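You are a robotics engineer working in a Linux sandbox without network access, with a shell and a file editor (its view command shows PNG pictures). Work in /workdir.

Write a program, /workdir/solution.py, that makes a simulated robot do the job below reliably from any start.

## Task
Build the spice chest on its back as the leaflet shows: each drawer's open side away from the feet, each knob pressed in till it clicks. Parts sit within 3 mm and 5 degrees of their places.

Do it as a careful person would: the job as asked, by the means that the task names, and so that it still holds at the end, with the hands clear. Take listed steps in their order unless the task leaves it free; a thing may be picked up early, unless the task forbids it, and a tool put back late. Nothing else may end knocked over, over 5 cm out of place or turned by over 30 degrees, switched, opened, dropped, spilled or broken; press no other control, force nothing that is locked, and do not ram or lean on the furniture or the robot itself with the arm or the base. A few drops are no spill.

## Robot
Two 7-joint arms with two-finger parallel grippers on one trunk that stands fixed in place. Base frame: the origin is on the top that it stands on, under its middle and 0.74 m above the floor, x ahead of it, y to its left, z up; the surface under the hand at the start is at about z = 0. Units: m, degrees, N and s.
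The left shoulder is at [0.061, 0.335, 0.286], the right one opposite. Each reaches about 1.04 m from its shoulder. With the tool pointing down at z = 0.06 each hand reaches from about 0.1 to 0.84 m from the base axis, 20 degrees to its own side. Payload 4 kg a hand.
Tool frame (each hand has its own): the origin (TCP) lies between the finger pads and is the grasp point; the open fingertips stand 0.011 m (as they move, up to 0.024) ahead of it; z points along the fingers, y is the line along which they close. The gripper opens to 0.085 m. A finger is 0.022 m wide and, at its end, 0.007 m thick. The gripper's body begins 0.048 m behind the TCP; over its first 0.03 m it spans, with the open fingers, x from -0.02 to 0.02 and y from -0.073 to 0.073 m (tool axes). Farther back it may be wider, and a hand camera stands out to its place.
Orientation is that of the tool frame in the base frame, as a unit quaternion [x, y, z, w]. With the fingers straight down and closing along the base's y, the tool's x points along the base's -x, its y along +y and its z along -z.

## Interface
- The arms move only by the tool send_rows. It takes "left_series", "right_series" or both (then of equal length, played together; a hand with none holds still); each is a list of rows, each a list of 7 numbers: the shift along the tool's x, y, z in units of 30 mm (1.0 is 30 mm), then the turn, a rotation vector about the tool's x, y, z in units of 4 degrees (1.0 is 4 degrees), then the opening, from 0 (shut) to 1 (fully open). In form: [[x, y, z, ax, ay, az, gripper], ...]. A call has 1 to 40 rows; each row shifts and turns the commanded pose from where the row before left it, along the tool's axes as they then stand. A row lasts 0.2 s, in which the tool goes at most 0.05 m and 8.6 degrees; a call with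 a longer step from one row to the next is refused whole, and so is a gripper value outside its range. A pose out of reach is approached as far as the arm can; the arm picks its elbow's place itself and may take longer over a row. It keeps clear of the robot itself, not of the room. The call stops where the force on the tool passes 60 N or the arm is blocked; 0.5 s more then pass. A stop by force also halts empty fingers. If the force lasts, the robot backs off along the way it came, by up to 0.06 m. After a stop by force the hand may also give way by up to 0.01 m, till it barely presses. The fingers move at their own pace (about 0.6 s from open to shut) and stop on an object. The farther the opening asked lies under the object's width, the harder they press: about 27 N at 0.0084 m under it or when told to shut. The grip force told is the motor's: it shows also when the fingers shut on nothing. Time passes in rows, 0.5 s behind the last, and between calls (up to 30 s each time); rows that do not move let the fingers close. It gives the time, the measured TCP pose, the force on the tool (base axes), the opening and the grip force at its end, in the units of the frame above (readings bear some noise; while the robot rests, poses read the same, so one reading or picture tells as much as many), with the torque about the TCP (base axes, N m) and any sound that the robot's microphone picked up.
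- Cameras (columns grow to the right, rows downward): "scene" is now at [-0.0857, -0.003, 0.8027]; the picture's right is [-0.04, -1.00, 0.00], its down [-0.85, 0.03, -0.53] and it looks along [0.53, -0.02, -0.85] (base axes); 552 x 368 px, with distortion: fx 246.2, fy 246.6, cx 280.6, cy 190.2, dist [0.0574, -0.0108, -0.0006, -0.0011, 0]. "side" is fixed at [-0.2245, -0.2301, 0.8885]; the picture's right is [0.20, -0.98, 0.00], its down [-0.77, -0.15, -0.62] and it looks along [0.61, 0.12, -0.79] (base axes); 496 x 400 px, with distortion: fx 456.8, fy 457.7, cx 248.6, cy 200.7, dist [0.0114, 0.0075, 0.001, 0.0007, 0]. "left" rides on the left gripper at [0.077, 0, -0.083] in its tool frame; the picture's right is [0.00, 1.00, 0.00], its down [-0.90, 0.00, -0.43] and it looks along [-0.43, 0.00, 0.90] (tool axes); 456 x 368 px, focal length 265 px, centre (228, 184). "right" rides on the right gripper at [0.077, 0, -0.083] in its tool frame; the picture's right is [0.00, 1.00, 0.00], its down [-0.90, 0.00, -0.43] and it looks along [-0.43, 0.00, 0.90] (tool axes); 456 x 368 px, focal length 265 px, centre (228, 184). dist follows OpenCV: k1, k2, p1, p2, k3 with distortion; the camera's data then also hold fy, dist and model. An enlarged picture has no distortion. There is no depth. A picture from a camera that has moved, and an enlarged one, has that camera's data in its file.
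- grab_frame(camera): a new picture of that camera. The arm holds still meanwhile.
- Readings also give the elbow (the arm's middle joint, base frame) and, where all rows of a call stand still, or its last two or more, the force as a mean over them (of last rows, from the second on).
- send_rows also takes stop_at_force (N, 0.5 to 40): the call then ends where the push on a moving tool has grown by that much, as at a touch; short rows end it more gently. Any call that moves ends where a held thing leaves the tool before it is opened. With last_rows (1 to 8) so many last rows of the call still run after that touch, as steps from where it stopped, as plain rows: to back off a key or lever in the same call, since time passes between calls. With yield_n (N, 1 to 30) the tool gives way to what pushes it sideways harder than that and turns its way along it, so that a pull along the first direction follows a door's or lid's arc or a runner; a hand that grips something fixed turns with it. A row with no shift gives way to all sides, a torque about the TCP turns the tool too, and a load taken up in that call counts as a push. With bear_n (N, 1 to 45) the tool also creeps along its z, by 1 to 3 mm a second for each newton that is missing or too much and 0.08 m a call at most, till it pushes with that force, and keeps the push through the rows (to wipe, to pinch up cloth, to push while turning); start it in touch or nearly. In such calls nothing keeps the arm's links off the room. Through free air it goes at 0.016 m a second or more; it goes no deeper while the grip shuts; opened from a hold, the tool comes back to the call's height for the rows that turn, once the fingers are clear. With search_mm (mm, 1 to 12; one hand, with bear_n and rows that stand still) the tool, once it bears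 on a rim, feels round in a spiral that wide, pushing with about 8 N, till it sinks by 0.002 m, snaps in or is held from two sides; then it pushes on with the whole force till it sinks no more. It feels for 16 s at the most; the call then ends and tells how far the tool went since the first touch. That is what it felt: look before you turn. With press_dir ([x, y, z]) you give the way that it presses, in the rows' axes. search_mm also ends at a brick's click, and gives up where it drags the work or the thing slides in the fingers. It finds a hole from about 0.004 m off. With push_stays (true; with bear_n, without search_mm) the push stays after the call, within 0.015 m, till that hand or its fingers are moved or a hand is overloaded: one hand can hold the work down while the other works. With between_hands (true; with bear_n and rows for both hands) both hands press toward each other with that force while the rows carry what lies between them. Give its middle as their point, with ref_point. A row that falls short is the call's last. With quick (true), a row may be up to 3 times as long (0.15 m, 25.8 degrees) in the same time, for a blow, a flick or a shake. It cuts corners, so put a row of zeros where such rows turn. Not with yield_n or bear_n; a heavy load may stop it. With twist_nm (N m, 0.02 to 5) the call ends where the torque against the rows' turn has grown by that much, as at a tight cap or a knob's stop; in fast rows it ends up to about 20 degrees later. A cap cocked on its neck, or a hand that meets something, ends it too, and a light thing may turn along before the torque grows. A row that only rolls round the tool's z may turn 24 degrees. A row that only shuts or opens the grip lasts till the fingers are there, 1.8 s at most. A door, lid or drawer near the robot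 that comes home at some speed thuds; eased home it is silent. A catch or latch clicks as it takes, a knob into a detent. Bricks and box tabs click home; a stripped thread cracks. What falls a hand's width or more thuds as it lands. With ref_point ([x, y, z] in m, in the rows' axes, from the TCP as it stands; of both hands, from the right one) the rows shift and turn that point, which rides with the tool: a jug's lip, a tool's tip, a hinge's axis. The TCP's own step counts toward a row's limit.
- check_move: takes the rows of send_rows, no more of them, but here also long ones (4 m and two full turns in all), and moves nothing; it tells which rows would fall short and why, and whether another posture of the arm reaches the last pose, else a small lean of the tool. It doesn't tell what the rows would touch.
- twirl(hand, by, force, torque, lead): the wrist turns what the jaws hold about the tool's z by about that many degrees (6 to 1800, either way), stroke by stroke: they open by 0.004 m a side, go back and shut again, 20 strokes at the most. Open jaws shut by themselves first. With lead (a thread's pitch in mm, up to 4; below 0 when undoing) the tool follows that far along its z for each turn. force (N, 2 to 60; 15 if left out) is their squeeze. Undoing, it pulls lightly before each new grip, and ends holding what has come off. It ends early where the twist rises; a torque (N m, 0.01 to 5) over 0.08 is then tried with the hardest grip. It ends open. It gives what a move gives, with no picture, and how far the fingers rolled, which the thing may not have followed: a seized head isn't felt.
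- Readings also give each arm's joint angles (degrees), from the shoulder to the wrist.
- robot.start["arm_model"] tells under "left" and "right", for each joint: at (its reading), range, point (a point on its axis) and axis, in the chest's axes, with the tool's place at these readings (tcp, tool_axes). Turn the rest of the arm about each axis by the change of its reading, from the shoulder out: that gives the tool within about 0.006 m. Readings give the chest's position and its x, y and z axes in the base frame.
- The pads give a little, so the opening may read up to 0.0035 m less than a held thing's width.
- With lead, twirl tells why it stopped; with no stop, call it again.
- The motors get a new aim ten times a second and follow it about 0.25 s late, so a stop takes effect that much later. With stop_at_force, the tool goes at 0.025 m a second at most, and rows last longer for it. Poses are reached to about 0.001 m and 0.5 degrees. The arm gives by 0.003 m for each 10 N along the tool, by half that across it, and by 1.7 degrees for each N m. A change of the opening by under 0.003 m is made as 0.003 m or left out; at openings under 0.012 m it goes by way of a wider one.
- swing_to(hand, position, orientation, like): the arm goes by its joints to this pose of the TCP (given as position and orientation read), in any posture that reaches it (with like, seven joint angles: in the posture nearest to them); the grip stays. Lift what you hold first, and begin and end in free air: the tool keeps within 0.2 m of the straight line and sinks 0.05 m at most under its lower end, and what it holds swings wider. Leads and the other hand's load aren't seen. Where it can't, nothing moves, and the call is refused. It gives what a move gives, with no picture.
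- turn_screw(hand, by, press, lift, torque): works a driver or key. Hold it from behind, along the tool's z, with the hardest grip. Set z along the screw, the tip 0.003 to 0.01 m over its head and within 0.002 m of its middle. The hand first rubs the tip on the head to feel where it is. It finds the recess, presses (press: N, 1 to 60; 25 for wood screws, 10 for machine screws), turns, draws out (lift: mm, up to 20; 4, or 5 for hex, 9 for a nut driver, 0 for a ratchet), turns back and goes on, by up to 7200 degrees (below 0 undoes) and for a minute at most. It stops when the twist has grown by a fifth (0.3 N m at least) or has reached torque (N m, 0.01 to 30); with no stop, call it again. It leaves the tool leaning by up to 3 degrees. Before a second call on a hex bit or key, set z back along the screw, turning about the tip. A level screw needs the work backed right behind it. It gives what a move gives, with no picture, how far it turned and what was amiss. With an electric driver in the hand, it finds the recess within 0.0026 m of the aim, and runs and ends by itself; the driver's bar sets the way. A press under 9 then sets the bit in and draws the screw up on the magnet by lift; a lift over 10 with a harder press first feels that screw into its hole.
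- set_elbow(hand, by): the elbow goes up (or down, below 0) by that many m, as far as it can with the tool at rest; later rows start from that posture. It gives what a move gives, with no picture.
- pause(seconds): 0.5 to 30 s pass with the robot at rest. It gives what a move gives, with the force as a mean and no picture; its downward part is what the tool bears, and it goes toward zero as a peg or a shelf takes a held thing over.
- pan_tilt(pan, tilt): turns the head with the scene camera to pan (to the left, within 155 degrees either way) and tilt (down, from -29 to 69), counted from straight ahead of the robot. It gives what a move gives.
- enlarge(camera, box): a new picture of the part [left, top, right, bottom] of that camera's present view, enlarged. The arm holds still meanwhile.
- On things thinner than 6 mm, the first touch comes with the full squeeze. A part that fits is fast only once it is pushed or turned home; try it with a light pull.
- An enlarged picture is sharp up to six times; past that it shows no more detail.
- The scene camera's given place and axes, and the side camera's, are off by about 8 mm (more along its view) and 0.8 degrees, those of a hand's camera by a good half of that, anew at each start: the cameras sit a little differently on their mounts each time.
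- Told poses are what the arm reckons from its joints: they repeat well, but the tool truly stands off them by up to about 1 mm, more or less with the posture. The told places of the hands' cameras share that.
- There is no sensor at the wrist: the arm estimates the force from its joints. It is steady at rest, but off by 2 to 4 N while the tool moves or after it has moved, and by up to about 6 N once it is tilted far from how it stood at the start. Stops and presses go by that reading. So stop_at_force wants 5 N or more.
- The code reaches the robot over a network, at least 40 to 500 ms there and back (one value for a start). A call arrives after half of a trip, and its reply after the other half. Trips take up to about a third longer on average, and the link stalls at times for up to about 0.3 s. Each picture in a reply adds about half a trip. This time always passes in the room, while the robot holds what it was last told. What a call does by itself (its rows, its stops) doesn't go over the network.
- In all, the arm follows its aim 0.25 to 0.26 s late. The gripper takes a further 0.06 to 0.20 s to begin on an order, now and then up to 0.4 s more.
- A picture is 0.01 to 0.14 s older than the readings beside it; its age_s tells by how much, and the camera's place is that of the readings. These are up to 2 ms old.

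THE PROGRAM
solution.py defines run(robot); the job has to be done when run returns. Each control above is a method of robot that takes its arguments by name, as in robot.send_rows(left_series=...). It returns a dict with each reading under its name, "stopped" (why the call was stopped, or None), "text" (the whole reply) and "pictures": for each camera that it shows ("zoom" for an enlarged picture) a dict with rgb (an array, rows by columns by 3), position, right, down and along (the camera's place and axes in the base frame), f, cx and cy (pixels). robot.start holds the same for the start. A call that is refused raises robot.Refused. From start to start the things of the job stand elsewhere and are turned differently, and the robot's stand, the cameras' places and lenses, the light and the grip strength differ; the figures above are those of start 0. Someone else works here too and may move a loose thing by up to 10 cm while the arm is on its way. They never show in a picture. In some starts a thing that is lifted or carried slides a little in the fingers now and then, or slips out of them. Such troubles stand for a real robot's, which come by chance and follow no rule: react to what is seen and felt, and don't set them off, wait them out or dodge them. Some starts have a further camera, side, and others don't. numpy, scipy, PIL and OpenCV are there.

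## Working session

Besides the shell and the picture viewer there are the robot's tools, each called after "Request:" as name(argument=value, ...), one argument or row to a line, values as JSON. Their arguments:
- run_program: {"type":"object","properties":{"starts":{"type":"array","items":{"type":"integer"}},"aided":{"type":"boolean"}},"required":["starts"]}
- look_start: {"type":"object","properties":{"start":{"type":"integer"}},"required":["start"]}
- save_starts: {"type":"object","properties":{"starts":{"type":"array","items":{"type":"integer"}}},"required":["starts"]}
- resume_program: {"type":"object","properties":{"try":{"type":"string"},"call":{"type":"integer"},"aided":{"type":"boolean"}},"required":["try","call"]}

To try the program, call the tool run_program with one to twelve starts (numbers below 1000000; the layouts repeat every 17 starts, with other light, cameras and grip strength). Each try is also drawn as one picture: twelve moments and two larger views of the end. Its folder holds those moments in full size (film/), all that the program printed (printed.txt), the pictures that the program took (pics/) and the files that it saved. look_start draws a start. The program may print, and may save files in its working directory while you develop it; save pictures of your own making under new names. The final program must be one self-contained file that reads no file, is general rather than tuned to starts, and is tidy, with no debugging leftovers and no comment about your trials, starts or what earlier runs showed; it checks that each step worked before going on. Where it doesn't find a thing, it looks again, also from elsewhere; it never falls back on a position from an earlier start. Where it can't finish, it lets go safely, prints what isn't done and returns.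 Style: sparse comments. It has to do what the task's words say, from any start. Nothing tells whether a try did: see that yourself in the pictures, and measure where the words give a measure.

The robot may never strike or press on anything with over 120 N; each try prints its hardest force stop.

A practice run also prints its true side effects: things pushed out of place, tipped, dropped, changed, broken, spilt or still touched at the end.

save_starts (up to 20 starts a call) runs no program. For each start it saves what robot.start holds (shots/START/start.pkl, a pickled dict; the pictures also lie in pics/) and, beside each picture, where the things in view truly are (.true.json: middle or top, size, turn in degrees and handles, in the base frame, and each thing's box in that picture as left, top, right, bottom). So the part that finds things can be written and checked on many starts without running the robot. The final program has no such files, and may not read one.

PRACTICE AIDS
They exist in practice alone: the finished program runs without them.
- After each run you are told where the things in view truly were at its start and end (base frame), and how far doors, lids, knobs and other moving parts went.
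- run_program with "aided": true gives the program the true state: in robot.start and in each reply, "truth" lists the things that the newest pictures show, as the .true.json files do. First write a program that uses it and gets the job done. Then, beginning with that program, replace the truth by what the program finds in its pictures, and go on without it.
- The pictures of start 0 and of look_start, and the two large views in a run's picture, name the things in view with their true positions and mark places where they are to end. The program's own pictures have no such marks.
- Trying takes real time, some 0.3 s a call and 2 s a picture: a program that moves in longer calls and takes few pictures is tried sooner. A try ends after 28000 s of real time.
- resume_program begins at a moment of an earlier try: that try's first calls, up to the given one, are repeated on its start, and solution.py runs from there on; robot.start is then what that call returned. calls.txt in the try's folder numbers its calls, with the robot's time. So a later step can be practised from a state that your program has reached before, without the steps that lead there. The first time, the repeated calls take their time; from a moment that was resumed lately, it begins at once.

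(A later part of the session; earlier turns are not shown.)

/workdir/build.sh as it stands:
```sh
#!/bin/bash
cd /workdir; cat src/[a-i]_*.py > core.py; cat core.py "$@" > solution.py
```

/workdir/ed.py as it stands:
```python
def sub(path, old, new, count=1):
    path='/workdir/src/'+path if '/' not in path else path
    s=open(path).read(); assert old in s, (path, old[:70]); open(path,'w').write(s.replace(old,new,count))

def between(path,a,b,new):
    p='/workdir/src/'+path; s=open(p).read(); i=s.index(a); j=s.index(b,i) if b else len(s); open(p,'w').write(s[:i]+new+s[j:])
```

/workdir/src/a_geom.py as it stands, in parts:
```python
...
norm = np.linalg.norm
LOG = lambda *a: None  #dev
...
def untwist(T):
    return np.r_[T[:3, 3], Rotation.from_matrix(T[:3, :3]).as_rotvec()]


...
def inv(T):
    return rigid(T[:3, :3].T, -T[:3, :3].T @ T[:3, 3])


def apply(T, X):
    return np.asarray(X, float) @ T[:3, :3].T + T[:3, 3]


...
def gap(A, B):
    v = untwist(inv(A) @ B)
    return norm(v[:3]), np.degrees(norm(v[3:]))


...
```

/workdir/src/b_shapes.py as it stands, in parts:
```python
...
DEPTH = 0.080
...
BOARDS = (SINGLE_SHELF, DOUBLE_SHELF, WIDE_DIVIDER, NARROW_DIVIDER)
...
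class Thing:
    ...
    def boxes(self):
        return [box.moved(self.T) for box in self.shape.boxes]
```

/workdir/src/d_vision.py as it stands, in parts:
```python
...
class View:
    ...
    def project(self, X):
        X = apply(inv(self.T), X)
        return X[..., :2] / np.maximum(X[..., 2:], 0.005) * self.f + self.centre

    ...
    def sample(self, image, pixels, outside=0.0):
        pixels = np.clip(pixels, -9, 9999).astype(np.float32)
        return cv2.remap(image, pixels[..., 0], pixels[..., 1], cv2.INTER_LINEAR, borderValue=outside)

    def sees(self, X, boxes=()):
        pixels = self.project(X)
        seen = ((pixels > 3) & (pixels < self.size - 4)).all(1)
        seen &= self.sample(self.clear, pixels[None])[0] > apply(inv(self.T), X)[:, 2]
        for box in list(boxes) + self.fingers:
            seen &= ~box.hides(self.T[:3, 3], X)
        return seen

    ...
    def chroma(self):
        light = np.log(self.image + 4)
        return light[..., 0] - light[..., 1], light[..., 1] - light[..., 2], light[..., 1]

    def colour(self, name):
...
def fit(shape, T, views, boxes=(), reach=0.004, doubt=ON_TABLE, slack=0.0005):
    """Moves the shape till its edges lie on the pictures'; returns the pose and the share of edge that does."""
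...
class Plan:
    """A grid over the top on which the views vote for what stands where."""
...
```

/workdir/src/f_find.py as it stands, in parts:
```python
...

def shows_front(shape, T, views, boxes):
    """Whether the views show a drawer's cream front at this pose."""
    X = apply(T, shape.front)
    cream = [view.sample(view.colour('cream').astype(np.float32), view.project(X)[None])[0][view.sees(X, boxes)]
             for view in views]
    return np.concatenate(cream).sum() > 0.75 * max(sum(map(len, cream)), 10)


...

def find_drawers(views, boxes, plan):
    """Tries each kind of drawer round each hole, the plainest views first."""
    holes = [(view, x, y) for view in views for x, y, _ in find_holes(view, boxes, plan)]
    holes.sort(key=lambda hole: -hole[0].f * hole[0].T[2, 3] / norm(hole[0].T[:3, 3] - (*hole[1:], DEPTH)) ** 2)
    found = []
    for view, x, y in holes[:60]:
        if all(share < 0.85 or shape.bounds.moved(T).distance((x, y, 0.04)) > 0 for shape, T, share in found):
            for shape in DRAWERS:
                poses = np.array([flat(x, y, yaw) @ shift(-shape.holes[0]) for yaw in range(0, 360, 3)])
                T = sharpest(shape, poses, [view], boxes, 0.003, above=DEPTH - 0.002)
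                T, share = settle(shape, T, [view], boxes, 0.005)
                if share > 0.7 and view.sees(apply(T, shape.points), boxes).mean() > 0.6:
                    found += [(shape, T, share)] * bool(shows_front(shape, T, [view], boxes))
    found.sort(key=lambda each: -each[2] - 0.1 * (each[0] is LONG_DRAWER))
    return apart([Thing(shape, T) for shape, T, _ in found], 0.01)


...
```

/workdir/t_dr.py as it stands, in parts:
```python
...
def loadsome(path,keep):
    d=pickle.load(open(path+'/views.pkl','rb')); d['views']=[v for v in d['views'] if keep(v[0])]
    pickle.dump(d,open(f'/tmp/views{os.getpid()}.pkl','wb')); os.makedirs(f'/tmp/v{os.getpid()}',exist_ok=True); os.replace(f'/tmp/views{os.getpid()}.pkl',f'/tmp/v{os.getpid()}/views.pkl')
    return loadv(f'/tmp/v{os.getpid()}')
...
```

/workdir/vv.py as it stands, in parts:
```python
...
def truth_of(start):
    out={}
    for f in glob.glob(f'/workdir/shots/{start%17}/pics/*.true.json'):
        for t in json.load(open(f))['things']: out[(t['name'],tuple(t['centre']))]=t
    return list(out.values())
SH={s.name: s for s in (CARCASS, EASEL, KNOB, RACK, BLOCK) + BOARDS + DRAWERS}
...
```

```bash
cd /workdir && python3 - <<'E'
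from ed import *
between('f_find.py','def shows_front(','def find_drawers(','''def shows_top(shape, T, views, boxes):
    """Whether the views show a drawer's light, cream front at this pose, or a board's lit rim between darker sides."""
    line = np.linspace(-1, 1, 12)[:, None] * (shape.half[0] - 0.005, 0, 0) + (0, 0, DEPTH)
    X, signs = line if shape in BOARDS else shape.front, []
    for view in views:
        seen, light = view.sees(apply(T, X), boxes), view.chroma()[2]
        probe = lambda image, y=0.0: view.sample(image, view.project(apply(T, X + (0, y, 0)))[None])[0][seen]
        if shape in BOARDS:
            signs += list(probe(light) - np.minimum(probe(light, -0.0065), probe(light, 0.0065)) > 0.35)
        else:
            LOG('front', np.median(probe(light)) - np.percentile(light, 90), np.ptp(np.percentile(probe(light), (15, 85)))) if seen.sum() > 9 else 0  #dev
            signs += list(probe((view.colour('cream') & (light > np.percentile(light, 90) - DIM)).astype(np.float32)))
    return sum(signs) > (0.4 if shape in BOARDS else 0.75) * max(len(signs), 10)


def find_seated(shape, T, views, boxes):
    """Whether the views show the board or drawer down in this place."""
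    found, share = fit(shape, T, views, boxes, 0.002, (0.001, 0.001, 0.002, 0.003, 0.02, 0.01), slack=0.0007)
    LOG('home', share, untwist(inv(T) @ found) * (1000, 1000, 1000, 57, 57, 57))  #dev
    x, y, z = apply(inv(T), found[:3, 3])
    in_place = share > 0.55 and np.hypot(x, y) < 0.0025 and -0.005 < z < 0.0025 and gap(T, found)[1] < 2
    return in_place and shows_top(shape, T, views, boxes)


DIM = 9
''')
sub('f_find.py','shows_front(shape, T, [view], boxes)','shows_top(shape, T, [view], boxes)')
E
./build.sh tail_dev.py
cat > t_dr2.py <<'E'
from t_dr import *
for f in sys.argv[1:]:
    if not os.path.exists(f+'/views.pkl'): continue
    d,cams,V=loadsome(f,lambda n:n<80)
    if len(V)<19: continue
    truth=[t for t in truth_of(int(f.split('start')[1])) if 'drawer' in t['name']]
    things=[Thing(SH[n],T) for n,T,_ in d['things'][:2]]; B=[b for t in things for b in t.boxes()]
    real=[];fake=[]
    old=core.shows_top
    def spy(shape,T,views,boxes):
        rec=[]; core.LOG=lambda w,*a: rec.append(tuple(round(float(x),2) for x in a))
        r=old(shape,T,views,boxes)
        m=Thing(shape,T).middle; e=min(norm(m[:2]-t['centre'][:2]) for t in truth)
        if r and rec: (real if e<0.05 else fake).append((views[0].camera.name[0],)+rec[0])
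        return r
    core.shows_top=spy
    D=core.find_drawers(V[2:19],B,Plan(cell=.002)); core.shows_top=old
    print(f[5:],len(D),'real min',min(r[1] for r in real),'max spread',max(r[2] for r in real),'fake',fake,flush=True)
E
OPENBLAS_NUM_THREADS=1 python3 t_dr2.py runs/026_* runs/028_* > /tmp/a.txt 2>&1 &
cd /workdir; OPENBLAS_NUM_THREADS=1 python3 t_dr2.py runs/024_* runs/025_* > /tmp/b.txt 2>&1; wait; cat /tmp/a.txt /tmp/b.txt
```

```text
026_start19 5 real min -0.12 max spread 0.06 fake []
026_start20 4 real min 0.11 max spread 0.02 fake []
026_start28 5 real min -0.0 max spread 0.06 fake []
026_start29 5 real min 0.01 max spread 0.45 fake []
026_start32 5 real min 0.05 max spread 0.06 fake []
026_start33 5 real min -0.04 max spread 0.06 fake []
028_start32 5 real min 0.16 max spread 0.06 fake []
028_start33 6 real min -0.03 max spread 0.03 fake [('s', -1.08, 0.68)]
028_start35 5 real min 0.01 max spread 0.05 fake []
028_start36 5 real min 0.01 max spread 0.05 fake []
028_start37 5 real min -0.09 max spread 0.05 fake []
028_start38 5 real min 0.09 max spread 0.06 fake []
028_start39 5 real min 0.21 max spread 0.06 fake []
024_start1 5 real min 0.02 max spread 0.1 fake []
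024_start10 5 real min 0.01 max spread 0.04 fake []
024_start4 5 real min 0.02 max spread 0.1 fake []
024_start9 5 real min 0.03 max spread 0.28 fake []
025_start11 5 real min 0.12 max spread 0.03 fake []
025_start12 5 real min 0.01 max spread 0.44 fake []
025_start13 5 real min 0.09 max spread 0.04 fake []
025_start14 5 real min 0.14 max spread 0.07 fake []
025_start15 5 real min 0.03 max spread 0.05 fake []
025_start16 5 real min -0.07 max spread 0.04 fake []
```

```bash
cd /workdir && python3 - <<'E'
from ed import *
sub('f_find.py','''            LOG('front', np.median(probe(light)) - np.percentile(light, 90), np.ptp(np.percentile(probe(light), (15, 85)))) if seen.sum() > 9 else 0  #dev
''','')
sub('f_find.py','90) - DIM)','90) - 0.55)')
sub('f_find.py','''DIM = 9
''','')
E
./build.sh tail_dev.py; grep -n -A4 "return in_place" src/f_find.py
OPENBLAS_NUM_THREADS=1 python3 t_dr.py runs/026_* runs/028_* > /tmp/a.txt 2>&1 &
cd /workdir; OPENBLAS_NUM_THREADS=1 python3 t_dr.py runs/024_* runs/025_* > /tmp/b.txt 2>&1; wait; cat /tmp/a.txt /tmp/b.txt
```

```text
97:    return in_place and shows_top(shape, T, views, boxes)
98-
99-
100-def find_drawers(views, boxes, plan):
101-    """Tries each kind of drawer round each hole, the plainest views first."""
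026_start19 5 2 1 2 1 1 | 0.98 0.98 0.89 0.94 0.72 0.85 0.92 0.79 0.78 | FP []
026_start20 4 1 2 1 1 | 0.86 0.91 0.83 0.96 0.89 0.9 0.91 0.9 0.9 | FP []
026_start28 5 1 1 1 1 1 | 0.98 0.99 0.96 0.88 0.8 0.86 0.99 0.92 0.94 | FP []
026_start29 5 1 1 1 1 2 | 1.0 0.9 0.89 0.69 0.92 0.88 0.98 0.89 0.99 | FP []
028_start32 5 2 1 0 0 0 | 0.99 1.0 0.93 0.75 0.83 0.91 0.98 0.89 0.79 | FP []
028_start33 5 2 3 3 3 4 | 0.95 0.98 0.67 0.86 0.84 0.9 0.95 0.82 0.88 | FP []
028_start35 5 1 0 1 0 0 | 1.0 0.99 0.94 0.67 0.82 0.95 0.9 1.0 0.9 | FP []
028_start36 5 2 1 3 2 1 | 1.0 1.0 1.0 1.0 0.86 1.0 0.91 0.85 0.9 | FP []
028_start37 5 2 0 2 1 2 | 0.98 1.0 0.96 0.75 0.94 0.95 0.93 0.99 | FP []
028_start38 5 1 1 1 1 1 | 0.88 1.0 0.85 0.69 0.91 0.91 0.92 0.93 0.78 | FP []
028_start39 5 0 1 0 1 1 | 0.9 1.0 0.88 0.96 0.91 0.94 1.0 0.96 0.96 | FP []
024_start1 5 1 1 1 0 1 | 1.0 1.0 0.69 0.67 0.96 0.94 0.91 0.93 0.96 | FP []
024_start10 5 1 0 1 1 2 | 1.0 1.0 0.94 0.88 0.97 1.0 0.92 0.93 0.94 | FP []
024_start4 5 0 1 1 14 2 | 0.94 1.0 0.91 0.67 0.87 0.92 0.94 0.68 1.0 | FP []
024_start9 5 0 1 1 3 0 | 0.92 0.98 0.94 0.92 0.89 0.92 1.0 0.94 0.61 | FP []
025_start11 5 1 1 1 1 1 | 1.0 1.0 0.88 0.86 0.96 0.91 1.0 0.95 0.66 | FP []
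025_start12 5 0 1 1 0 1 | 0.92 1.0 0.67 0.88 0.99 0.94 1.0 0.99 0.97 | FP []
025_start13 5 2 1 2 2 1 | 1.0 1.0 0.96 0.67 0.97 1.0 0.88 1.0 0.99 | FP []
025_start14 5 1 0 1 1 1 | 0.87 1.0 0.72 0.96 0.87 0.91 0.94 0.91 0.89 | FP []
025_start15 5 1 1 1 1 1 | 0.95 0.9 0.96 0.69 0.88 0.89 0.89 0.97 0.89 | FP []
025_start16 5 1 1 2 1 2 | 0.98 0.9 0.88 0.83 0.91 0.92 0.87 0.93 0.89 | FP []
```

Request:
run_program(
  starts=[34,37,40,41,42,43],
)

```text
start 34: the program ran to its end; ended at 1495 s after 751 calls; force stops 0; side effects: none; picture: runs/029_start34/film.png
truly, at the start (base frame, m): spice chest carcass middle [0.444, 0.035, 0.047], turned 84.0 degrees; single groove shelf middle [0.176, 0.049, 0.046], turned 5.0 degrees; double groove shelf middle [0.172, 0.091, 0.046], turned 5.0 degrees; wide divider middle [0.135, 0.003, 0.046], turned 5.0 degrees; narrow divider middle [0.225, 0.012, 0.046], turned 5.0 degrees; long drawer box middle [0.807, 0.195, 0.04], turned -110.0 degrees; deep drawer box middle [0.681, -0.026, 0.04], turned 61.0 degrees; deep drawer box middle [0.819, -0.051, 0.04], turned 167.0 degrees; shallow drawer box middle [0.641, 0.07, 0.04], turned -178.0 degrees; shallow drawer box middle [0.655, -0.161, 0.04], turned -10.0 degrees; turned walnut knob middle [0.327, -0.124, 0.008], turned -148.0 degrees; turned walnut knob middle [0.136, -0.179, 0.008], turned -98.0 degrees; turned walnut knob middle [0.404, -0.197, 0.008], turned -27.0 degrees; turned walnut knob middle [0.286, -0.066, 0.008], turned -134.0 degrees; turned walnut knob middle [0.222, 0.157, 0.008], turned -122.0 degrees; turned walnut knob middle [0.096, -0.159, 0.008], turned -6.0 degrees
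truly, at the end (base frame, m): spice chest carcass middle [0.444, 0.035, 0.047], turned 84.0 degrees; single groove shelf middle [0.458, 0.033, 0.046], turned 84.0 degrees; double groove shelf middle [0.406, 0.039, 0.046], turned 84.0 degrees; wide divider middle [0.432, 0.036, 0.046], turned -6.0 degrees; narrow divider middle [0.384, 0.041, 0.046], turned 174.0 degrees; long drawer box middle [0.488, 0.031, 0.046], turned 84.0 degrees; deep drawer box middle [0.427, -0.007, 0.046], turned 84.0 degrees; deep drawer box middle [0.437, 0.079, 0.046], turned 84.0 degrees; shallow drawer box middle [0.379, -0.002, 0.046], turned 84.0 degrees; shallow drawer box middle [0.388, 0.085, 0.046], turned 84.0 degrees; turned walnut knob middle [0.483, -0.013, 0.093], turned -96.0 degrees; turned walnut knob middle [0.379, -0.002, 0.093], turned 24.0 degrees; turned walnut knob middle [0.427, -0.007, 0.093], turned -7.0 degrees; turned walnut knob middle [0.492, 0.074, 0.093], turned 27.0 degrees; turned walnut knob middle [0.437, 0.079, 0.093], turned -51.0 degrees; turned walnut knob middle [0.388, 0.085, 0.093], turned -51.0 degrees
clock 1495.0 calls 751 pictures 130 MB 307

start 37: the program ran to its end; ended at 1413 s after 659 calls; force stops 0; side effects: none; picture: runs/029_start37/film.png
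truly, at the start (base frame, m): spice chest carcass middle [0.274, 0.23, 0.047], turned -81.0 degrees; single groove shelf middle [0.399, 0.493, 0.046], turned -88.0 degrees; double groove shelf middle [0.441, 0.495, 0.046], turned -88.0 degrees; wide divider middle [0.355, 0.537, 0.046], turned -88.0 degrees; narrow divider middle [0.359, 0.447, 0.046], turned -88.0 degrees; long drawer box middle [0.17, -0.063, 0.04], turned 67.0 degrees; deep drawer box middle [0.47, 0.196, 0.04], turned -33.0 degrees; deep drawer box middle [0.288, -0.186, 0.04], turned 142.0 degrees; shallow drawer box middle [0.366, -0.01, 0.04], turned -45.0 degrees; shallow drawer box middle [0.473, -0.078, 0.04], turned 26.0 degrees; turned walnut knob middle [0.205, 0.392, 0.008], turned 132.0 degrees; turned walnut knob middle [0.306, 0.627, 0.008], turned 25.0 degrees; turned walnut knob middle [0.457, 0.368, 0.008], turned -27.0 degrees; turned walnut knob middle [0.126, 0.238, 0.008], turned -109.0 degrees; shelf rack middle [0.399, 0.493, 0.01], turned -88.0 degrees; leaflet middle [0.629, 0.23, 0.133], turned -90.0 degrees
truly, at the end (base frame, m): spice chest carcass middle [0.275, 0.23, 0.047], turned -81.0 degrees; single groove shelf middle [0.261, 0.229, 0.046], turned -81.0 degrees; double groove shelf middle [0.313, 0.236, 0.046], turned -81.0 degrees; wide divider middle [0.287, 0.233, 0.046], turned 8.0 degrees; narrow divider middle [0.335, 0.239, 0.046], turned 8.0 degrees; long drawer box middle [0.232, 0.223, 0.046], turned -81.0 degrees; deep drawer box middle [0.281, 0.275, 0.046], turned -81.0 degrees; deep drawer box middle [0.294, 0.19, 0.046], turned -81.0 degrees; shallow drawer box middle [0.328, 0.283, 0.046], turned -81.0 degrees; shallow drawer box middle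 [0.341, 0.197, 0.046], turned -81.0 degrees; turned walnut knob middle [0.294, 0.19, 0.093], turned -51.0 degrees; turned walnut knob middle [0.341, 0.197, 0.093], turned -33.0 degrees; turned walnut knob middle [0.239, 0.18, 0.093], turned -22.0 degrees; turned walnut knob middle [0.328, 0.283, 0.093], turned 143.0 degrees; turned walnut knob middle [0.281, 0.275, 0.093], turned -37.0 degrees; turned walnut knob middle [0.226, 0.266, 0.093], turned -35.0 degrees
clock 1413.2 calls 659 pictures 117 MB 216

start 40: the program ran to its end; ended at 1307 s after 643 calls; force stops 0; side effects: sc knob3 is still touched; picture: runs/029_start40/film.png
truly, at the start (base frame, m): spice chest carcass middle [0.315, -0.019, 0.047], turned 9.0 degrees; single groove shelf middle [0.27, 0.228, 0.046], turned -87.0 degrees; double groove shelf middle [0.312, 0.23, 0.046], turned -87.0 degrees; wide divider middle [0.226, 0.271, 0.046], turned -87.0 degrees; narrow divider middle [0.23, 0.181, 0.046], turned -87.0 degrees; long drawer box middle [0.101, -0.001, 0.04], turned 86.0 degrees; deep drawer box middle [0.285, -0.277, 0.04], turned 51.0 degrees; deep drawer box middle [0.132, -0.158, 0.04], turned -125.0 degrees; shallow drawer box middle [-0.066, -0.137, 0.04], turned 62.0 degrees; shallow drawer box middle [0.468, -0.301, 0.04], turned 8.0 degrees; turned walnut knob middle [0.422, 0.186, 0.008], turned -84.0 degrees; turned walnut knob middle [0.093, 0.203, 0.008], turned -7.0 degrees; turned walnut knob middle [0.135, 0.339, 0.008], turned 38.0 degrees; turned walnut knob middle [0.385, 0.324, 0.008], turned 71.0 degrees; turned walnut knob middle [0.078, 0.144, 0.008], turned -73.0 degrees; turned walnut knob middle [0.368, 0.194, 0.008], turned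 -147.0 degrees
truly, at the end (base frame, m): spice chest carcass middle [0.315, -0.019, 0.047], turned 9.0 degrees; single groove shelf middle [0.318, -0.033, 0.046], turned 9.0 degrees; double groove shelf middle [0.31, 0.019, 0.046], turned 9.0 degrees; wide divider middle [0.314, -0.007, 0.046], turned -81.0 degrees; narrow divider middle [0.306, 0.04, 0.046], turned 100.0 degrees; long drawer box middle [0.322, -0.063, 0.046], turned 9.0 degrees; deep drawer box middle [0.357, 0.0, 0.046], turned 9.0 degrees; deep drawer box middle [0.271, -0.014, 0.046], turned 9.0 degrees; shallow drawer box middle [0.263, 0.034, 0.046], turned 9.0 degrees; shallow drawer box middle [0.349, 0.048, 0.046], turned 9.0 degrees; turned walnut knob middle [0.365, -0.056, 0.093], turned 25.0 degrees; turned walnut knob middle [0.263, 0.034, 0.093], turned 153.0 degrees; turned walnut knob middle [0.135, 0.339, 0.017], turned 29.0 degrees; turned walnut knob middle [0.357, 0.0, 0.093], turned -66.0 degrees; turned walnut knob middle [0.271, -0.014, 0.093], turned -81.0 degrees; turned walnut knob middle [0.279, -0.07, 0.093], turned -82.0 degrees
 install
    raise Trouble(f'a {shape.name} is not in its place' + ''.join(f': {last}' for last in troubles[-1:]))
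<run_path>.Trouble: a knob is not in its place: no hand can take a knob to its place

clock 1306.9 calls 643 pictures 108 MB 211

start 41: the program ran to its end; ended at 1352 s after 732 calls; force stops 0; side effects: none; picture: runs/029_start41/film.png
truly, at the start (base frame, m): spice chest carcass middle [0.314, -0.033, 0.047], turned -96.0 degrees; single groove shelf middle [0.343, 0.199, 0.046], turned -80.0 degrees; double groove shelf middle [0.384, 0.207, 0.046], turned -80.0 degrees; wide divider middle [0.294, 0.237, 0.046], turned -80.0 degrees; narrow divider middle [0.309, 0.148, 0.046], turned -80.0 degrees; long drawer box middle [0.511, -0.359, 0.04], turned 116.0 degrees; deep drawer box middle [0.2, -0.193, 0.04], turned 14.0 degrees; deep drawer box middle [0.365, -0.196, 0.04], turned 11.0 degrees; shallow drawer box middle [0.39, -0.315, 0.04], turned -95.0 degrees; shallow drawer box middle [0.322, -0.405, 0.04], turned 98.0 degrees; turned walnut knob middle [0.133, 0.302, 0.008], turned 130.0 degrees; turned walnut knob middle [0.479, 0.132, 0.008], turned -10.0 degrees; turned walnut knob middle [0.104, 0.015, 0.008], turned 158.0 degrees; turned walnut knob middle [0.446, 0.163, 0.008], turned -177.0 degrees; turned walnut knob middle [0.149, 0.228, 0.008], turned 68.0 degrees; turned walnut knob middle [0.106, 0.192, 0.008], turned -154.0 degrees
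truly, at the end (base frame, m): spice chest carcass middle [0.314, -0.032, 0.047], turned -96.0 degrees; single groove shelf middle [0.3, -0.03, 0.046], turned -96.0 degrees; double groove shelf middle [0.352, -0.036, 0.046], turned -96.0 degrees; wide divider middle [0.326, -0.033, 0.046], turned -6.0 degrees; narrow divider middle [0.374, -0.038, 0.046], turned -6.0 degrees; long drawer box middle [0.271, -0.028, 0.046], turned -96.0 degrees; deep drawer box middle [0.322, -0.076, 0.046], turned -96.0 degrees; deep drawer box middle [0.331, 0.01, 0.046], turned -96.0 degrees; shallow drawer box middle [0.379, 0.005, 0.046], turned -96.0 degrees; shallow drawer box middle [0.37, -0.081, 0.046], turned -96.0 degrees; turned walnut knob middle [0.37, -0.081, 0.093], turned -97.0 degrees; turned walnut knob middle [0.266, -0.071, 0.093], turned -65.0 degrees; turned walnut knob middle [0.275, 0.016, 0.093], turned 41.0 degrees; turned walnut knob middle [0.331, 0.01, 0.093], turned -67.0 degrees; turned walnut knob middle [0.379, 0.005, 0.093], turned -6.0 degrees; turned walnut knob middle [0.322, -0.076, 0.093], turned 24.0 degrees
clock 1352.3 calls 732 pictures 150 MB 246

start 42: the program ran to its end; ended at 1718 s after 743 calls; force stops 0; side effects: none; picture: runs/029_start42/film.png
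truly, at the start (base frame, m): spice chest carcass middle [0.295, -0.07, 0.047], turned -90.0 degrees; single groove shelf middle [0.329, 0.237, 0.046], turned -85.0 degrees; double groove shelf middle [0.371, 0.24, 0.046], turned -85.0 degrees; wide divider middle [0.283, 0.278, 0.046], turned -85.0 degrees; narrow divider middle [0.291, 0.188, 0.046], turned -85.0 degrees; long drawer box middle [0.058, -0.167, 0.04], turned -138.0 degrees; deep drawer box middle [0.28, -0.252, 0.04], turned -86.0 degrees; deep drawer box middle [0.44, -0.365, 0.04], turned -32.0 degrees; shallow drawer box middle [0.451, 0.017, 0.04], turned 107.0 degrees; shallow drawer box middle [0.465, -0.103, 0.04], turned -92.0 degrees; turned walnut knob middle [0.421, 0.106, 0.008], turned -130.0 degrees; turned walnut knob middle [0.427, 0.242, 0.008], turned -152.0 degrees; turned walnut knob middle [0.227, 0.31, 0.008], turned 53.0 degrees; turned walnut knob middle [0.187, 0.298, 0.008], turned -143.0 degrees; turned walnut knob middle [0.085, -0.018, 0.008], turned -136.0 degrees; turned walnut knob middle [0.158, 0.003, 0.008], turned 68.0 degrees
truly, at the end (base frame, m): spice chest carcass middle [0.295, -0.069, 0.047], turned -90.0 degrees; single groove shelf middle [0.282, -0.069, 0.046], turned -90.0 degrees; double groove shelf middle [0.334, -0.069, 0.046], turned -90.0 degrees; wide divider middle [0.308, -0.069, 0.046], turned 180.0 degrees; narrow divider middle [0.355, -0.069, 0.046], turned -1.0 degrees; long drawer box middle [0.252, -0.069, 0.046], turned -90.0 degrees; deep drawer box middle [0.308, -0.026, 0.046], turned -91.0 degrees; deep drawer box middle [0.308, -0.112, 0.046], turned -90.0 degrees; shallow drawer box middle [0.356, -0.026, 0.046], turned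 -90.0 degrees; shallow drawer box middle [0.355, -0.112, 0.046], turned -91.0 degrees; turned walnut knob middle [0.308, -0.026, 0.093], turned -106.0 degrees; turned walnut knob middle [0.308, -0.112, 0.093], turned -91.0 degrees; turned walnut knob middle [0.356, -0.026, 0.093], turned -61.0 degrees; turned walnut knob middle [0.355, -0.112, 0.093], turned -106.0 degrees; turned walnut knob middle [0.252, -0.113, 0.093], turned -73.0 degrees; turned walnut knob middle [0.252, -0.026, 0.093], turned -106.0 degrees
clock 1718.3 calls 743 pictures 148 MB 292

start 43: the program ran to its end; ended at 3129 s after 1305 calls; force stops 0; side effects: none; picture: runs/029_start43/film.png
truly, at the start (base frame, m): spice chest carcass middle [0.564, -0.091, 0.047], turned 93.0 degrees; single groove shelf middle [0.258, -0.028, 0.046], turned -1.0 degrees; double groove shelf middle [0.259, 0.014, 0.046], turned -1.0 degrees; wide divider middle [0.212, -0.069, 0.046], turned -1.0 degrees; narrow divider middle [0.302, -0.07, 0.046], turned -1.0 degrees; long drawer box middle [0.754, -0.159, 0.04], turned -94.0 degrees; deep drawer box middle [0.409, 0.097, 0.04], turned 177.0 degrees; deep drawer box middle [0.896, -0.094, 0.04], turned -35.0 degrees; shallow drawer box middle [0.747, 0.004, 0.04], turned 132.0 degrees; shallow drawer box middle [0.889, 0.082, 0.04], turned 102.0 degrees; turned walnut knob middle [0.36, -0.146, 0.008], turned -149.0 degrees; turned walnut knob middle [0.386, -0.26, 0.008], turned -53.0 degrees; turned walnut knob middle [0.373, -0.196, 0.008], turned -30.0 degrees; turned walnut knob middle [0.406, -0.238, 0.008], turned 86.0 degrees; turned walnut knob middle [0.381, 0.046, 0.008], turned 95.0 degrees; turned walnut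 knob middle [0.607, -0.252, 0.008], turned 121.0 degrees
truly, at the end (base frame, m): spice chest carcass middle [0.564, -0.092, 0.047], turned 93.0 degrees; single groove shelf middle [0.577, -0.091, 0.046], turned 93.0 degrees; double groove shelf middle [0.525, -0.094, 0.046], turned -87.0 degrees; wide divider middle [0.551, -0.093, 0.046], turned 2.0 degrees; narrow divider middle [0.503, -0.095, 0.046], turned 3.0 degrees; long drawer box middle [0.608, -0.09, 0.046], turned 93.0 degrees; deep drawer box middle [0.553, -0.136, 0.046], turned 93.0 degrees; deep drawer box middle [0.548, -0.049, 0.046], turned 93.0 degrees; shallow drawer box middle [0.506, -0.139, 0.046], turned 93.0 degrees; shallow drawer box middle [0.501, -0.051, 0.046], turned 93.0 degrees; turned walnut knob middle [0.548, -0.049, 0.093], turned 78.0 degrees; turned walnut knob middle [0.506, -0.139, 0.093], turned -161.0 degrees; turned walnut knob middle [0.505, -0.049, 0.094], turned -93.0 degrees; turned walnut knob middle [0.553, -0.136, 0.093], turned -27.0 degrees; turned walnut knob middle [0.605, -0.046, 0.093], turned -145.0 degrees; turned walnut knob middle [0.61, -0.133, 0.093], turned 63.0 degrees
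ne 2341, in install
    raise Trouble(f'a {shape.name} is not in its place' + ''.join(f': {last}' for last in troubles[-1:]))
<run_path>.Trouble: a knob is not in its place: a knob is not to be found

clock 3128.1 calls 1304 pictures 257 MB 288
```

```bash
cd /workdir && ./br.sh 029_start34 029_start37 029_start40 029_start41 029_start42 029_start43
```

```text
== 029_start34
220/4 plan long drawer left 6.0 1.0 stopover 
240/4 sight 0.989 0.0 [ 1.09 -5.63  0.11 -0.    0.01  0.61]
288/5 sight 0.2026 1.0 [-13.    -4.12   0.01   0.01  -0.01   1.25]
288/5 TROUBLE a deep drawer is not where it was
313/5 review [ 0.68 -0.03  0.04] deep drawer
313/5 block 0.0 None
389/7 home 0.8916 [ 0.21 -0.15 -2.57  0.01  0.62  0.08]
422/8 home 0.9759 [-0.17  0.09 -3.08 -0.01 -0.6  -0.16]
422/9 plan knob right 4.0 1.0 stopover 
477/10 plan knob left 4.684 1.0 stopover 
552/11 down 0.5342 [ 0.5 -0.3 -0.6]
570/12 route right NONE [-78.   4.   3.  90.  -0.  85.   1.] [  73.   77.  -35.   27.   40.  113. -155.] [ 0.12 -0.67  0.37] [0.2]
573/12 route right NONE [  6.  48. -29.  71.  23.  67.  -6.] [  73.   77.  -35.   27.   40.  113. -155.] [ 0.6  -0.12  0.14] [0.06]
574/12 route right NONE [  6.  44. -30.  65.  21.  75.  -4.] [  73.   77.  -35.   27.   40.  113. -155.] [ 0.6  -0.12  0.2 ] [0.1]
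575/12 TROUBLE the right arm finds no way
576/12 route right NONE [  7.  42. -30.  59.  20.  83.  -3.] [  73.   77.  -35.   27.   40.  113. -155.] [ 0.6  -0.12  0.25] [0.23]
577/12 route right NONE [  6.  48. -29.  71.  23.  67.  -6.] [  73.   77.  -35.   27.   40.  113. -155.] [ 0.6  -0.12  0.14] [0.06]
578/12 route right NONE [  6.  45. -30.  65.  21.  75.  -4.] [  73.   77.  -35.   27.   40.  113. -155.] [ 0.6  -0.12  0.2 ] [0.1]
579/12 TROUBLE the right arm finds no way
579/12 route right NONE [  7.  42. -30.  58.  20.  84.  -2.] [  73.   77.  -35.   27.   40.  113. -155.] [ 0.6  -0.12  0.26] [0.23]
580/12 route right NONE [  6.  48. -29.  70.  23.  67.  -6.] [  73.   77.  -35.   27.   40.  113. -155.] [ 0.6  -0.12  0.14] [0.06]
581/12 route right NONE [  7.  45. -30.  65.  21.  75.  -4.] [  73.   77.  -35.   27.   40.  113. -155.] [ 0.6  -0.12  0.2 ] [0.1]
582/12 TROUBLE the right arm finds no way
582/12 plan knob right 4.0 1.0 stopover 
629/12 down -1.8692 [-1.  -0.8 -1.8]
638/13 plan knob left 4.0 1.0 stopover 
693/14 plan knob right 4.6667 1.0 stopover 
last [745 1480s] thumb [ 0.2  -0.49  0.02] [-0.9 -1.3 -0.3] snap
== 029_start37
343/7 home 0.9277 [ 0.3  -0.12 -2.39  0.    0.57  0.03]
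369/8 home 0.9765 [-0.4  -0.13 -2.78  0.01 -0.95 -0.12]
369/9 plan knob right 6.3126 1.0 stopover 
440/10 plan knob left 5.3333 1.0 stopover 
451/10 sight 0.9909 0.172 [-0.51  0.15  2.09 -0.54 -0.41 -0.78]
492/11 plan knob left 4.0 1.0 stopover 
last [654 1400s] thumb [ 1.13 -1.45 -0.69] [-0.2  1.4  4.2] snap
== 029_start40
287/7 route left NONE [ 42.  27.  -9.  99.   5.  55. -62.] [132.  35.   0.  94.  32.  63.  58.] [ 0.36 -0.    0.17] [0.06]
288/7 route left NONE [ 41.  23. -10.  93.   4.  65. -61.] [132.  35.   0.  94.  32.  63.  58.] [ 0.36 -0.    0.23] [0.16]
289/7 route left NONE [  70.   53.    2.   42.   -1.   86. -120.] [132.  35.   0.  94.  32.  63.  58.] [ 0.28 -0.28  0.21] [0.09]
290/7 route left NONE [  70.   53.    1.   42.   -1.   86. -120.] [ 142.   44.    0.   91.   40.   70. -136.] [ 0.28 -0.28  0.21] [0.09]
291/7 route left NONE [  70.   53.    1.   42.   -1.   86. -120.] [ 142.   44.    0.   91.   40.   70. -136.] [ 0.28 -0.28  0.21] [0.09]
292/7 route left NONE [  70.   53.    1.   42.   -1.   86. -120.] [ 142.   44.    0.   91.   40.   70. -136.] [ 0.28 -0.28  0.21] [0.09]
293/7 route left NONE [  70.   52.    2.   42.   -1.   85. -120.] [133.  29.   0. 105.  38.  52.  65.] [ 0.28 -0.28  0.21] [0.09]
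294/7 route left NONE [  70.   53.    2.   42.   -1.   86. -120.] [133.  29.   0. 105.  38.  52.  65.] [ 0.28 -0.28  0.21] [0.09]
295/7 route left NONE [  70.   53.    1.   42.   -1.   86. -120.] [133.  29.   0. 105.  38.  52.  65.] [ 0.29 -0.28  0.21] [0.09]
334/7 home 0.9362 [ 0.3  -0.22 -1.77  0.    0.16  0.13]
361/8 home 0.9398 [-0.12  0.01 -2.58 -0.   -0.48  0.01]
450/11 route left NONE [131.  60. -39. 142.  60.  73. 145.] [60. 37.  0. 79.  2. 88.  5.] [0.06 0.15 0.07] [-0.01]
501/13 plan knob left 6.184 1.0 stopover 
501/13 route left NONE [43. 27. -7. 98.  4. 55.  9.] [157.  46.  35. 131.  -2.  48.  36.] [0.36 0.   0.17] [0.04]
502/13 route left NONE [42. 23. -7. 93.  3. 65. 10.] [157.  46.  35. 131.  -2.  48.  36.] [0.36 0.   0.23] [0.1]
503/13 route left NONE [ 48.  57.  -3.  51.   2. 111.   1.] [157.  46.  35. 131.  -2.  48.  36.] [ 0.37 -0.01  0.18] [0.04]
506/13 TROUBLE the left arm fell short
507/13 plan knob left 6.8126 1.0 stopover 
537/13 sight 1.0 0.0 [  2.81   4.63 -15.13 -58.85   1.   -13.04]
556/13 hole 0.4912 [-3.09 -0.68 -0.17] 0.0
559/13 down -2.5606 [-0.8  2.1  2.1]
568/14 plan knob left 7.2856 0.5 stopover 
583/14 TROUBLE the left arm fell short
589/14 TROUBLE no hand can take a knob to its place
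595/14 TROUBLE no hand can take a knob to its place
601/14 TROUBLE no hand can take a knob to its place
607/14 TROUBLE no hand can take a knob to its place
613/14 TROUBLE no hand can take a knob to its place
619/14 TROUBLE no hand can take a knob to its place
625/14 TROUBLE no hand can take a knob to its place
631/14 TROUBLE no hand can take a knob to its place
637/14 TROUBLE no hand can take a knob to its place
Traceback (most recent call last):
  File "solution.py", line 2441, in run
    b.prepare(); b.finish(0)
  File "solution.py", line 2384, in finish
    s.log('step', n); s.install(shape, seat)
  File "solution.py", line 2341, in install
    raise Trouble(f'a {shape.name} is not in its place' + ''.join(f': {last}' for last in troubles[-1:]))
<run_path>.Trouble: a knob is not in its place: no hand can take a knob to its place
last [637 1298s] TROUBLE no hand can take a knob to its place
== 029_start41
158/2 down -4.2561 [-0.8 -1.1  1.6]
159/2 down -4.8561 [-2.1 -0.1  8.1]
171/2 down -4.1358 [ 0.7 -1.8  2. ]
172/2 down -4.9358 [-0.2 -0.3  9. ]
185/2 down -4.5117 [-0.4 -1.   1.4]
186/2 down -5.0117 [-1.7  0.3  8.1]
197/2 down -4.4492 [-0.4 -1.1  1.1]
198/2 down -4.9492 [-1.1 -0.3  7.1]
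209/2 down -0.8392 [ 0.5 -0.6  1.8]
336/6 sight 0.1971 1.0 [  0.36 -12.39   0.    -0.02  -0.01  -1.21]
336/6 TROUBLE a deep drawer is not where it was
359/6 review [ 0.2  -0.19  0.04] deep drawer
359/6 block 0.0 None
427/7 home 0.9036 [ 0.43 -0.15 -2.13  0.01  0.77  0.2 ]
459/9 plan knob right 4.0 1.0 stopover 
504/10 plan knob right 4.0 1.0 stopover 
583/12 plan knob left 5.684 1.0 stopover 
637/13 plan knob left 6.8126 1.0 stopover 
667/13 sight 1.0 0.0 [-0.1   6.38 -0.65  6.01  0.55  1.29]
last [725 1334s] thumb [ 0.83 -0.99  0.03] [-3.8  3.5 21.8] snap
== 029_start42
121/1 hold 2 0.8128 [  0.31   0.02 -12.5    0.2   -0.29  -0.11] 0.3303
147/2 TROUBLE a wide divider slipped out of the right hand
170/2 review [0.28 0.28 0.13] wide divider
170/2 seek wide divider ([283.0, 277.0, 46.0], -86, 0) 0.8615 0.0 3.5526
234/3 down -4.1005 [-0.8  0.6  1.9]
235/3 down -4.4005 [-1.9 -1.2  9.6]
277/4 down -4.3084 [ 0.2  1.2 -0.9]
283/4 home 0.1879 [ 0.2  -0.17  1.06 -0.   -0.29  0.05]
296/4 review [ 0.25 -0.07  0.08] long drawer
296/4 block 0.4695 [204.97 190.9    8.84]
296/4 home 0.2608 [ 0.82  0.83  0.11 -0.05  0.33 -0.26]
296/4 seek long drawer ([251.0, -51.0, 87.0], -90, 37) 0.8606 0.0 4.1759
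296/4 plan long drawer right 4.8039 1.0 stopover 
306/4 TROUBLE a long drawer slipped out of the right hand
321/4 review [ 0.25 -0.05  0.16] long drawer
321/4 block 0.6696 [205.04 195.62   8.87]
321/4 home 0.3772 [ 0.71  0.79  0.04 -0.04  0.02 -0.2 ]
321/4 seek long drawer ([250.0, -52.0, 86.0], -90, 37) 0.8418 0.0 4.0926
321/4 plan long drawer right 4.7981 1.0 stopover 
463/7 hold 1 0.8188 [-0.78 -0.2  -4.43  0.05 -0.5  -0.14] 0.3901
474/7 home 0.9277 [ 0.23 -0.06 -2.99  0.    0.48  0.  ]
497/9 plan knob right 5.8126 1.0 stopover 
510/9 TROUBLE the right hand did not get hold of a knob
525/9 review [0.16 0.   0.01] knob
525/9 plan knob right 5.184 1.0 stopover 
579/10 plan knob left 5.184 1.0 stopover 
last [735 1695s] thumb [ 0.96 -1.64 -0.07] [-0.9  3.2 20. ] snap
== 029_start43
119/1 TROUBLE a double groove shelf slipped out of the left hand
132/1 review [0.26 0.01 0.13] double groove shelf
132/1 seek double groove shelf ([262.0, 14.0, 46.0], -1, 0) 0.7961 0.0 3.5294
301/6 plan deep drawer left 3.0 1.0 stopover 
385/7 chest 0.621 [564.87 -91.81   0.11] 92.6649
419/9 plan knob right 4.684 1.0 stopover 
491/10 plan knob right 4.0 1.0 stopover 
544/11 plan knob left 5.8126 1.0 stopover 
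566/11 sight 1.0 0.0 [ -1.27  13.35   4.52 -59.36   0.95 -13.08]
  call 649 send_rows heard: thud stopped in row 8 (left hand): the held thing left the tool
649/13 TROUBLE a knob slipped out of the left hand
671/13 review [ 0.4  -0.19  0.14] knob
714/14 sight 0.4809 0.0 [ -0.16   0.18   1.35 -11.54  -0.66  -1.31]
714/14 TROUBLE a knob is not where it was
736/14 review [ 0.19 -0.21  0.01] knob
736/14 block 0.7245 [ 255.28 -145.25    8.81]
748/14 sight 0.4459 0.0882 [-0.02 -0.31  0.68  3.57 -0.66  1.44]
748/14 TROUBLE a knob is not where it was
767/14 review [ 0.2  -0.2   0.01] knob
779/14 sight 0.5084 0.0156 [-0.23 -0.57  1.09  4.31 -0.15  0.94]
779/14 TROUBLE a knob is not where it was
798/14 review [ 0.2  -0.2   0.01] knob
810/14 sight 0.4545 0.0184 [-0.24 -0.05  1.12  2.85  0.36  0.95]
810/14 TROUBLE a knob is not where it was
829/14 review [ 0.2  -0.2   0.01] knob
835/14 plan knob right 5.184 1.0 stopover 
841/14 plan knob left 5.3878 1.0 stopover 
882/14 sight 0.4956 0.0 [-0.33 -0.97 -0.15 -4.79  0.9  -1.19]
882/14 TROUBLE a knob is not where it was
908/14 review [0.46 0.1  0.01] knob
908/14 plan knob left 4.0 1.0 stopover 
912/14 plan knob left 4.0 1.0 stopover 
916/14 plan knob left 4.0 1.0 stopover 
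966/14 thumb [ 0.64  0.46 -3.48] [-2.7 -3.5 15.2] 
972/14 thumb [ 0.64  0.36 -3.58] [-3.4 -1.5 13.5] 
978/14 thumb [ 1.04  0.36 -3.48] [-3.1 -1.1 13.5] 
995/14 review [ 0.5  -0.05  0.09] knob
995/14 seek knob ([477.0, -13.0, 9.0], -82, 90) 0.6905 0.0 0.0294
1065/14 review [0.66 0.43 0.02] knob
1065/14 block 0.0 None
1065/14 seek knob ([497.0, 582.0, 23.0], 69, 90) 0.6364 0.0 0.3529
1084/14 review [0.26 0.42 0.02] knob
1084/14 block 0.0 None
1084/14 seek knob ([102.0, 327.0, 13.0], 94, 126) 0.4551 1.0 2.2647
1113/14 review [ 0.04 -0.47  0.02] knob
1113/14 block 0.0 None
1113/14 seek knob ([42.0, -317.0, 23.0], -97, 90) 0.0 0.0 0.0
1132/14 review [0.44 0.49 0.02] knob
1132/14 block 0.0 None
1132/14 seek knob ([207.0, 551.0, 31.0], 165, 116) 0.3628 0.0212 2.5882
1137/14 TROUBLE a knob is not to be found
1158/14 review [ 0.5  -0.05  0.09] knob
1158/14 seek knob ([657.0, -76.0, 24.0], -160, 91) 0.68 0.0 0.0
1218/14 review [0.66 0.43 0.02] knob
1218/14 block 0.0 None
1218/14 seek knob ([496.0, 581.0, 2.0], -9, 89) 0.4507 0.0 0.0
1238/14 review [0.26 0.42 0.02] knob
1238/14 block 0.0 None
1238/14 seek knob ([101.0, 348.0, 6.0], 154, 147) 0.5011 1.0 2.9706
1267/14 review [ 0.05 -0.47  0.02] knob
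1267/14 block 0.0 None
1267/14 seek knob ([53.0, -342.0, 13.0], -101, 114) 0.0 0.0 0.0
1285/14 review [0.44 0.49 0.02] knob
1285/14 block 0.0 None
1285/14 seek knob ([281.0, 690.0, 32.0], 158, 50) 0.3684 0.0039 1.3824
REFUSED swing_to it found no way there; nothing moved
1304/14 review [-0.06  0.44  0.02] knob
1304/14 block 0.0 None
1304/14 seek knob ([17.0, 345.0, 6.0], 129, 87) 0.3492 1.0 2.3824
1304/14 TROUBLE a knob is not to be found
Traceback (most recent call last):
  File "solution.py", line 2441, in run
    b.prepare(); b.finish(0)
  File "solution.py", line 2384, in finish
    s.log('step', n); s.install(shape, seat)
  File "solution.py", line 2341, in install
    raise Trouble(f'a {shape.name} is not in its place' + ''.join(f': {last}' for last in troubles[-1:]))
<run_path>.Trouble: a knob is not in its place: a knob is not to be found
last [1304 3128s] TROUBLE a knob is not to be found
```

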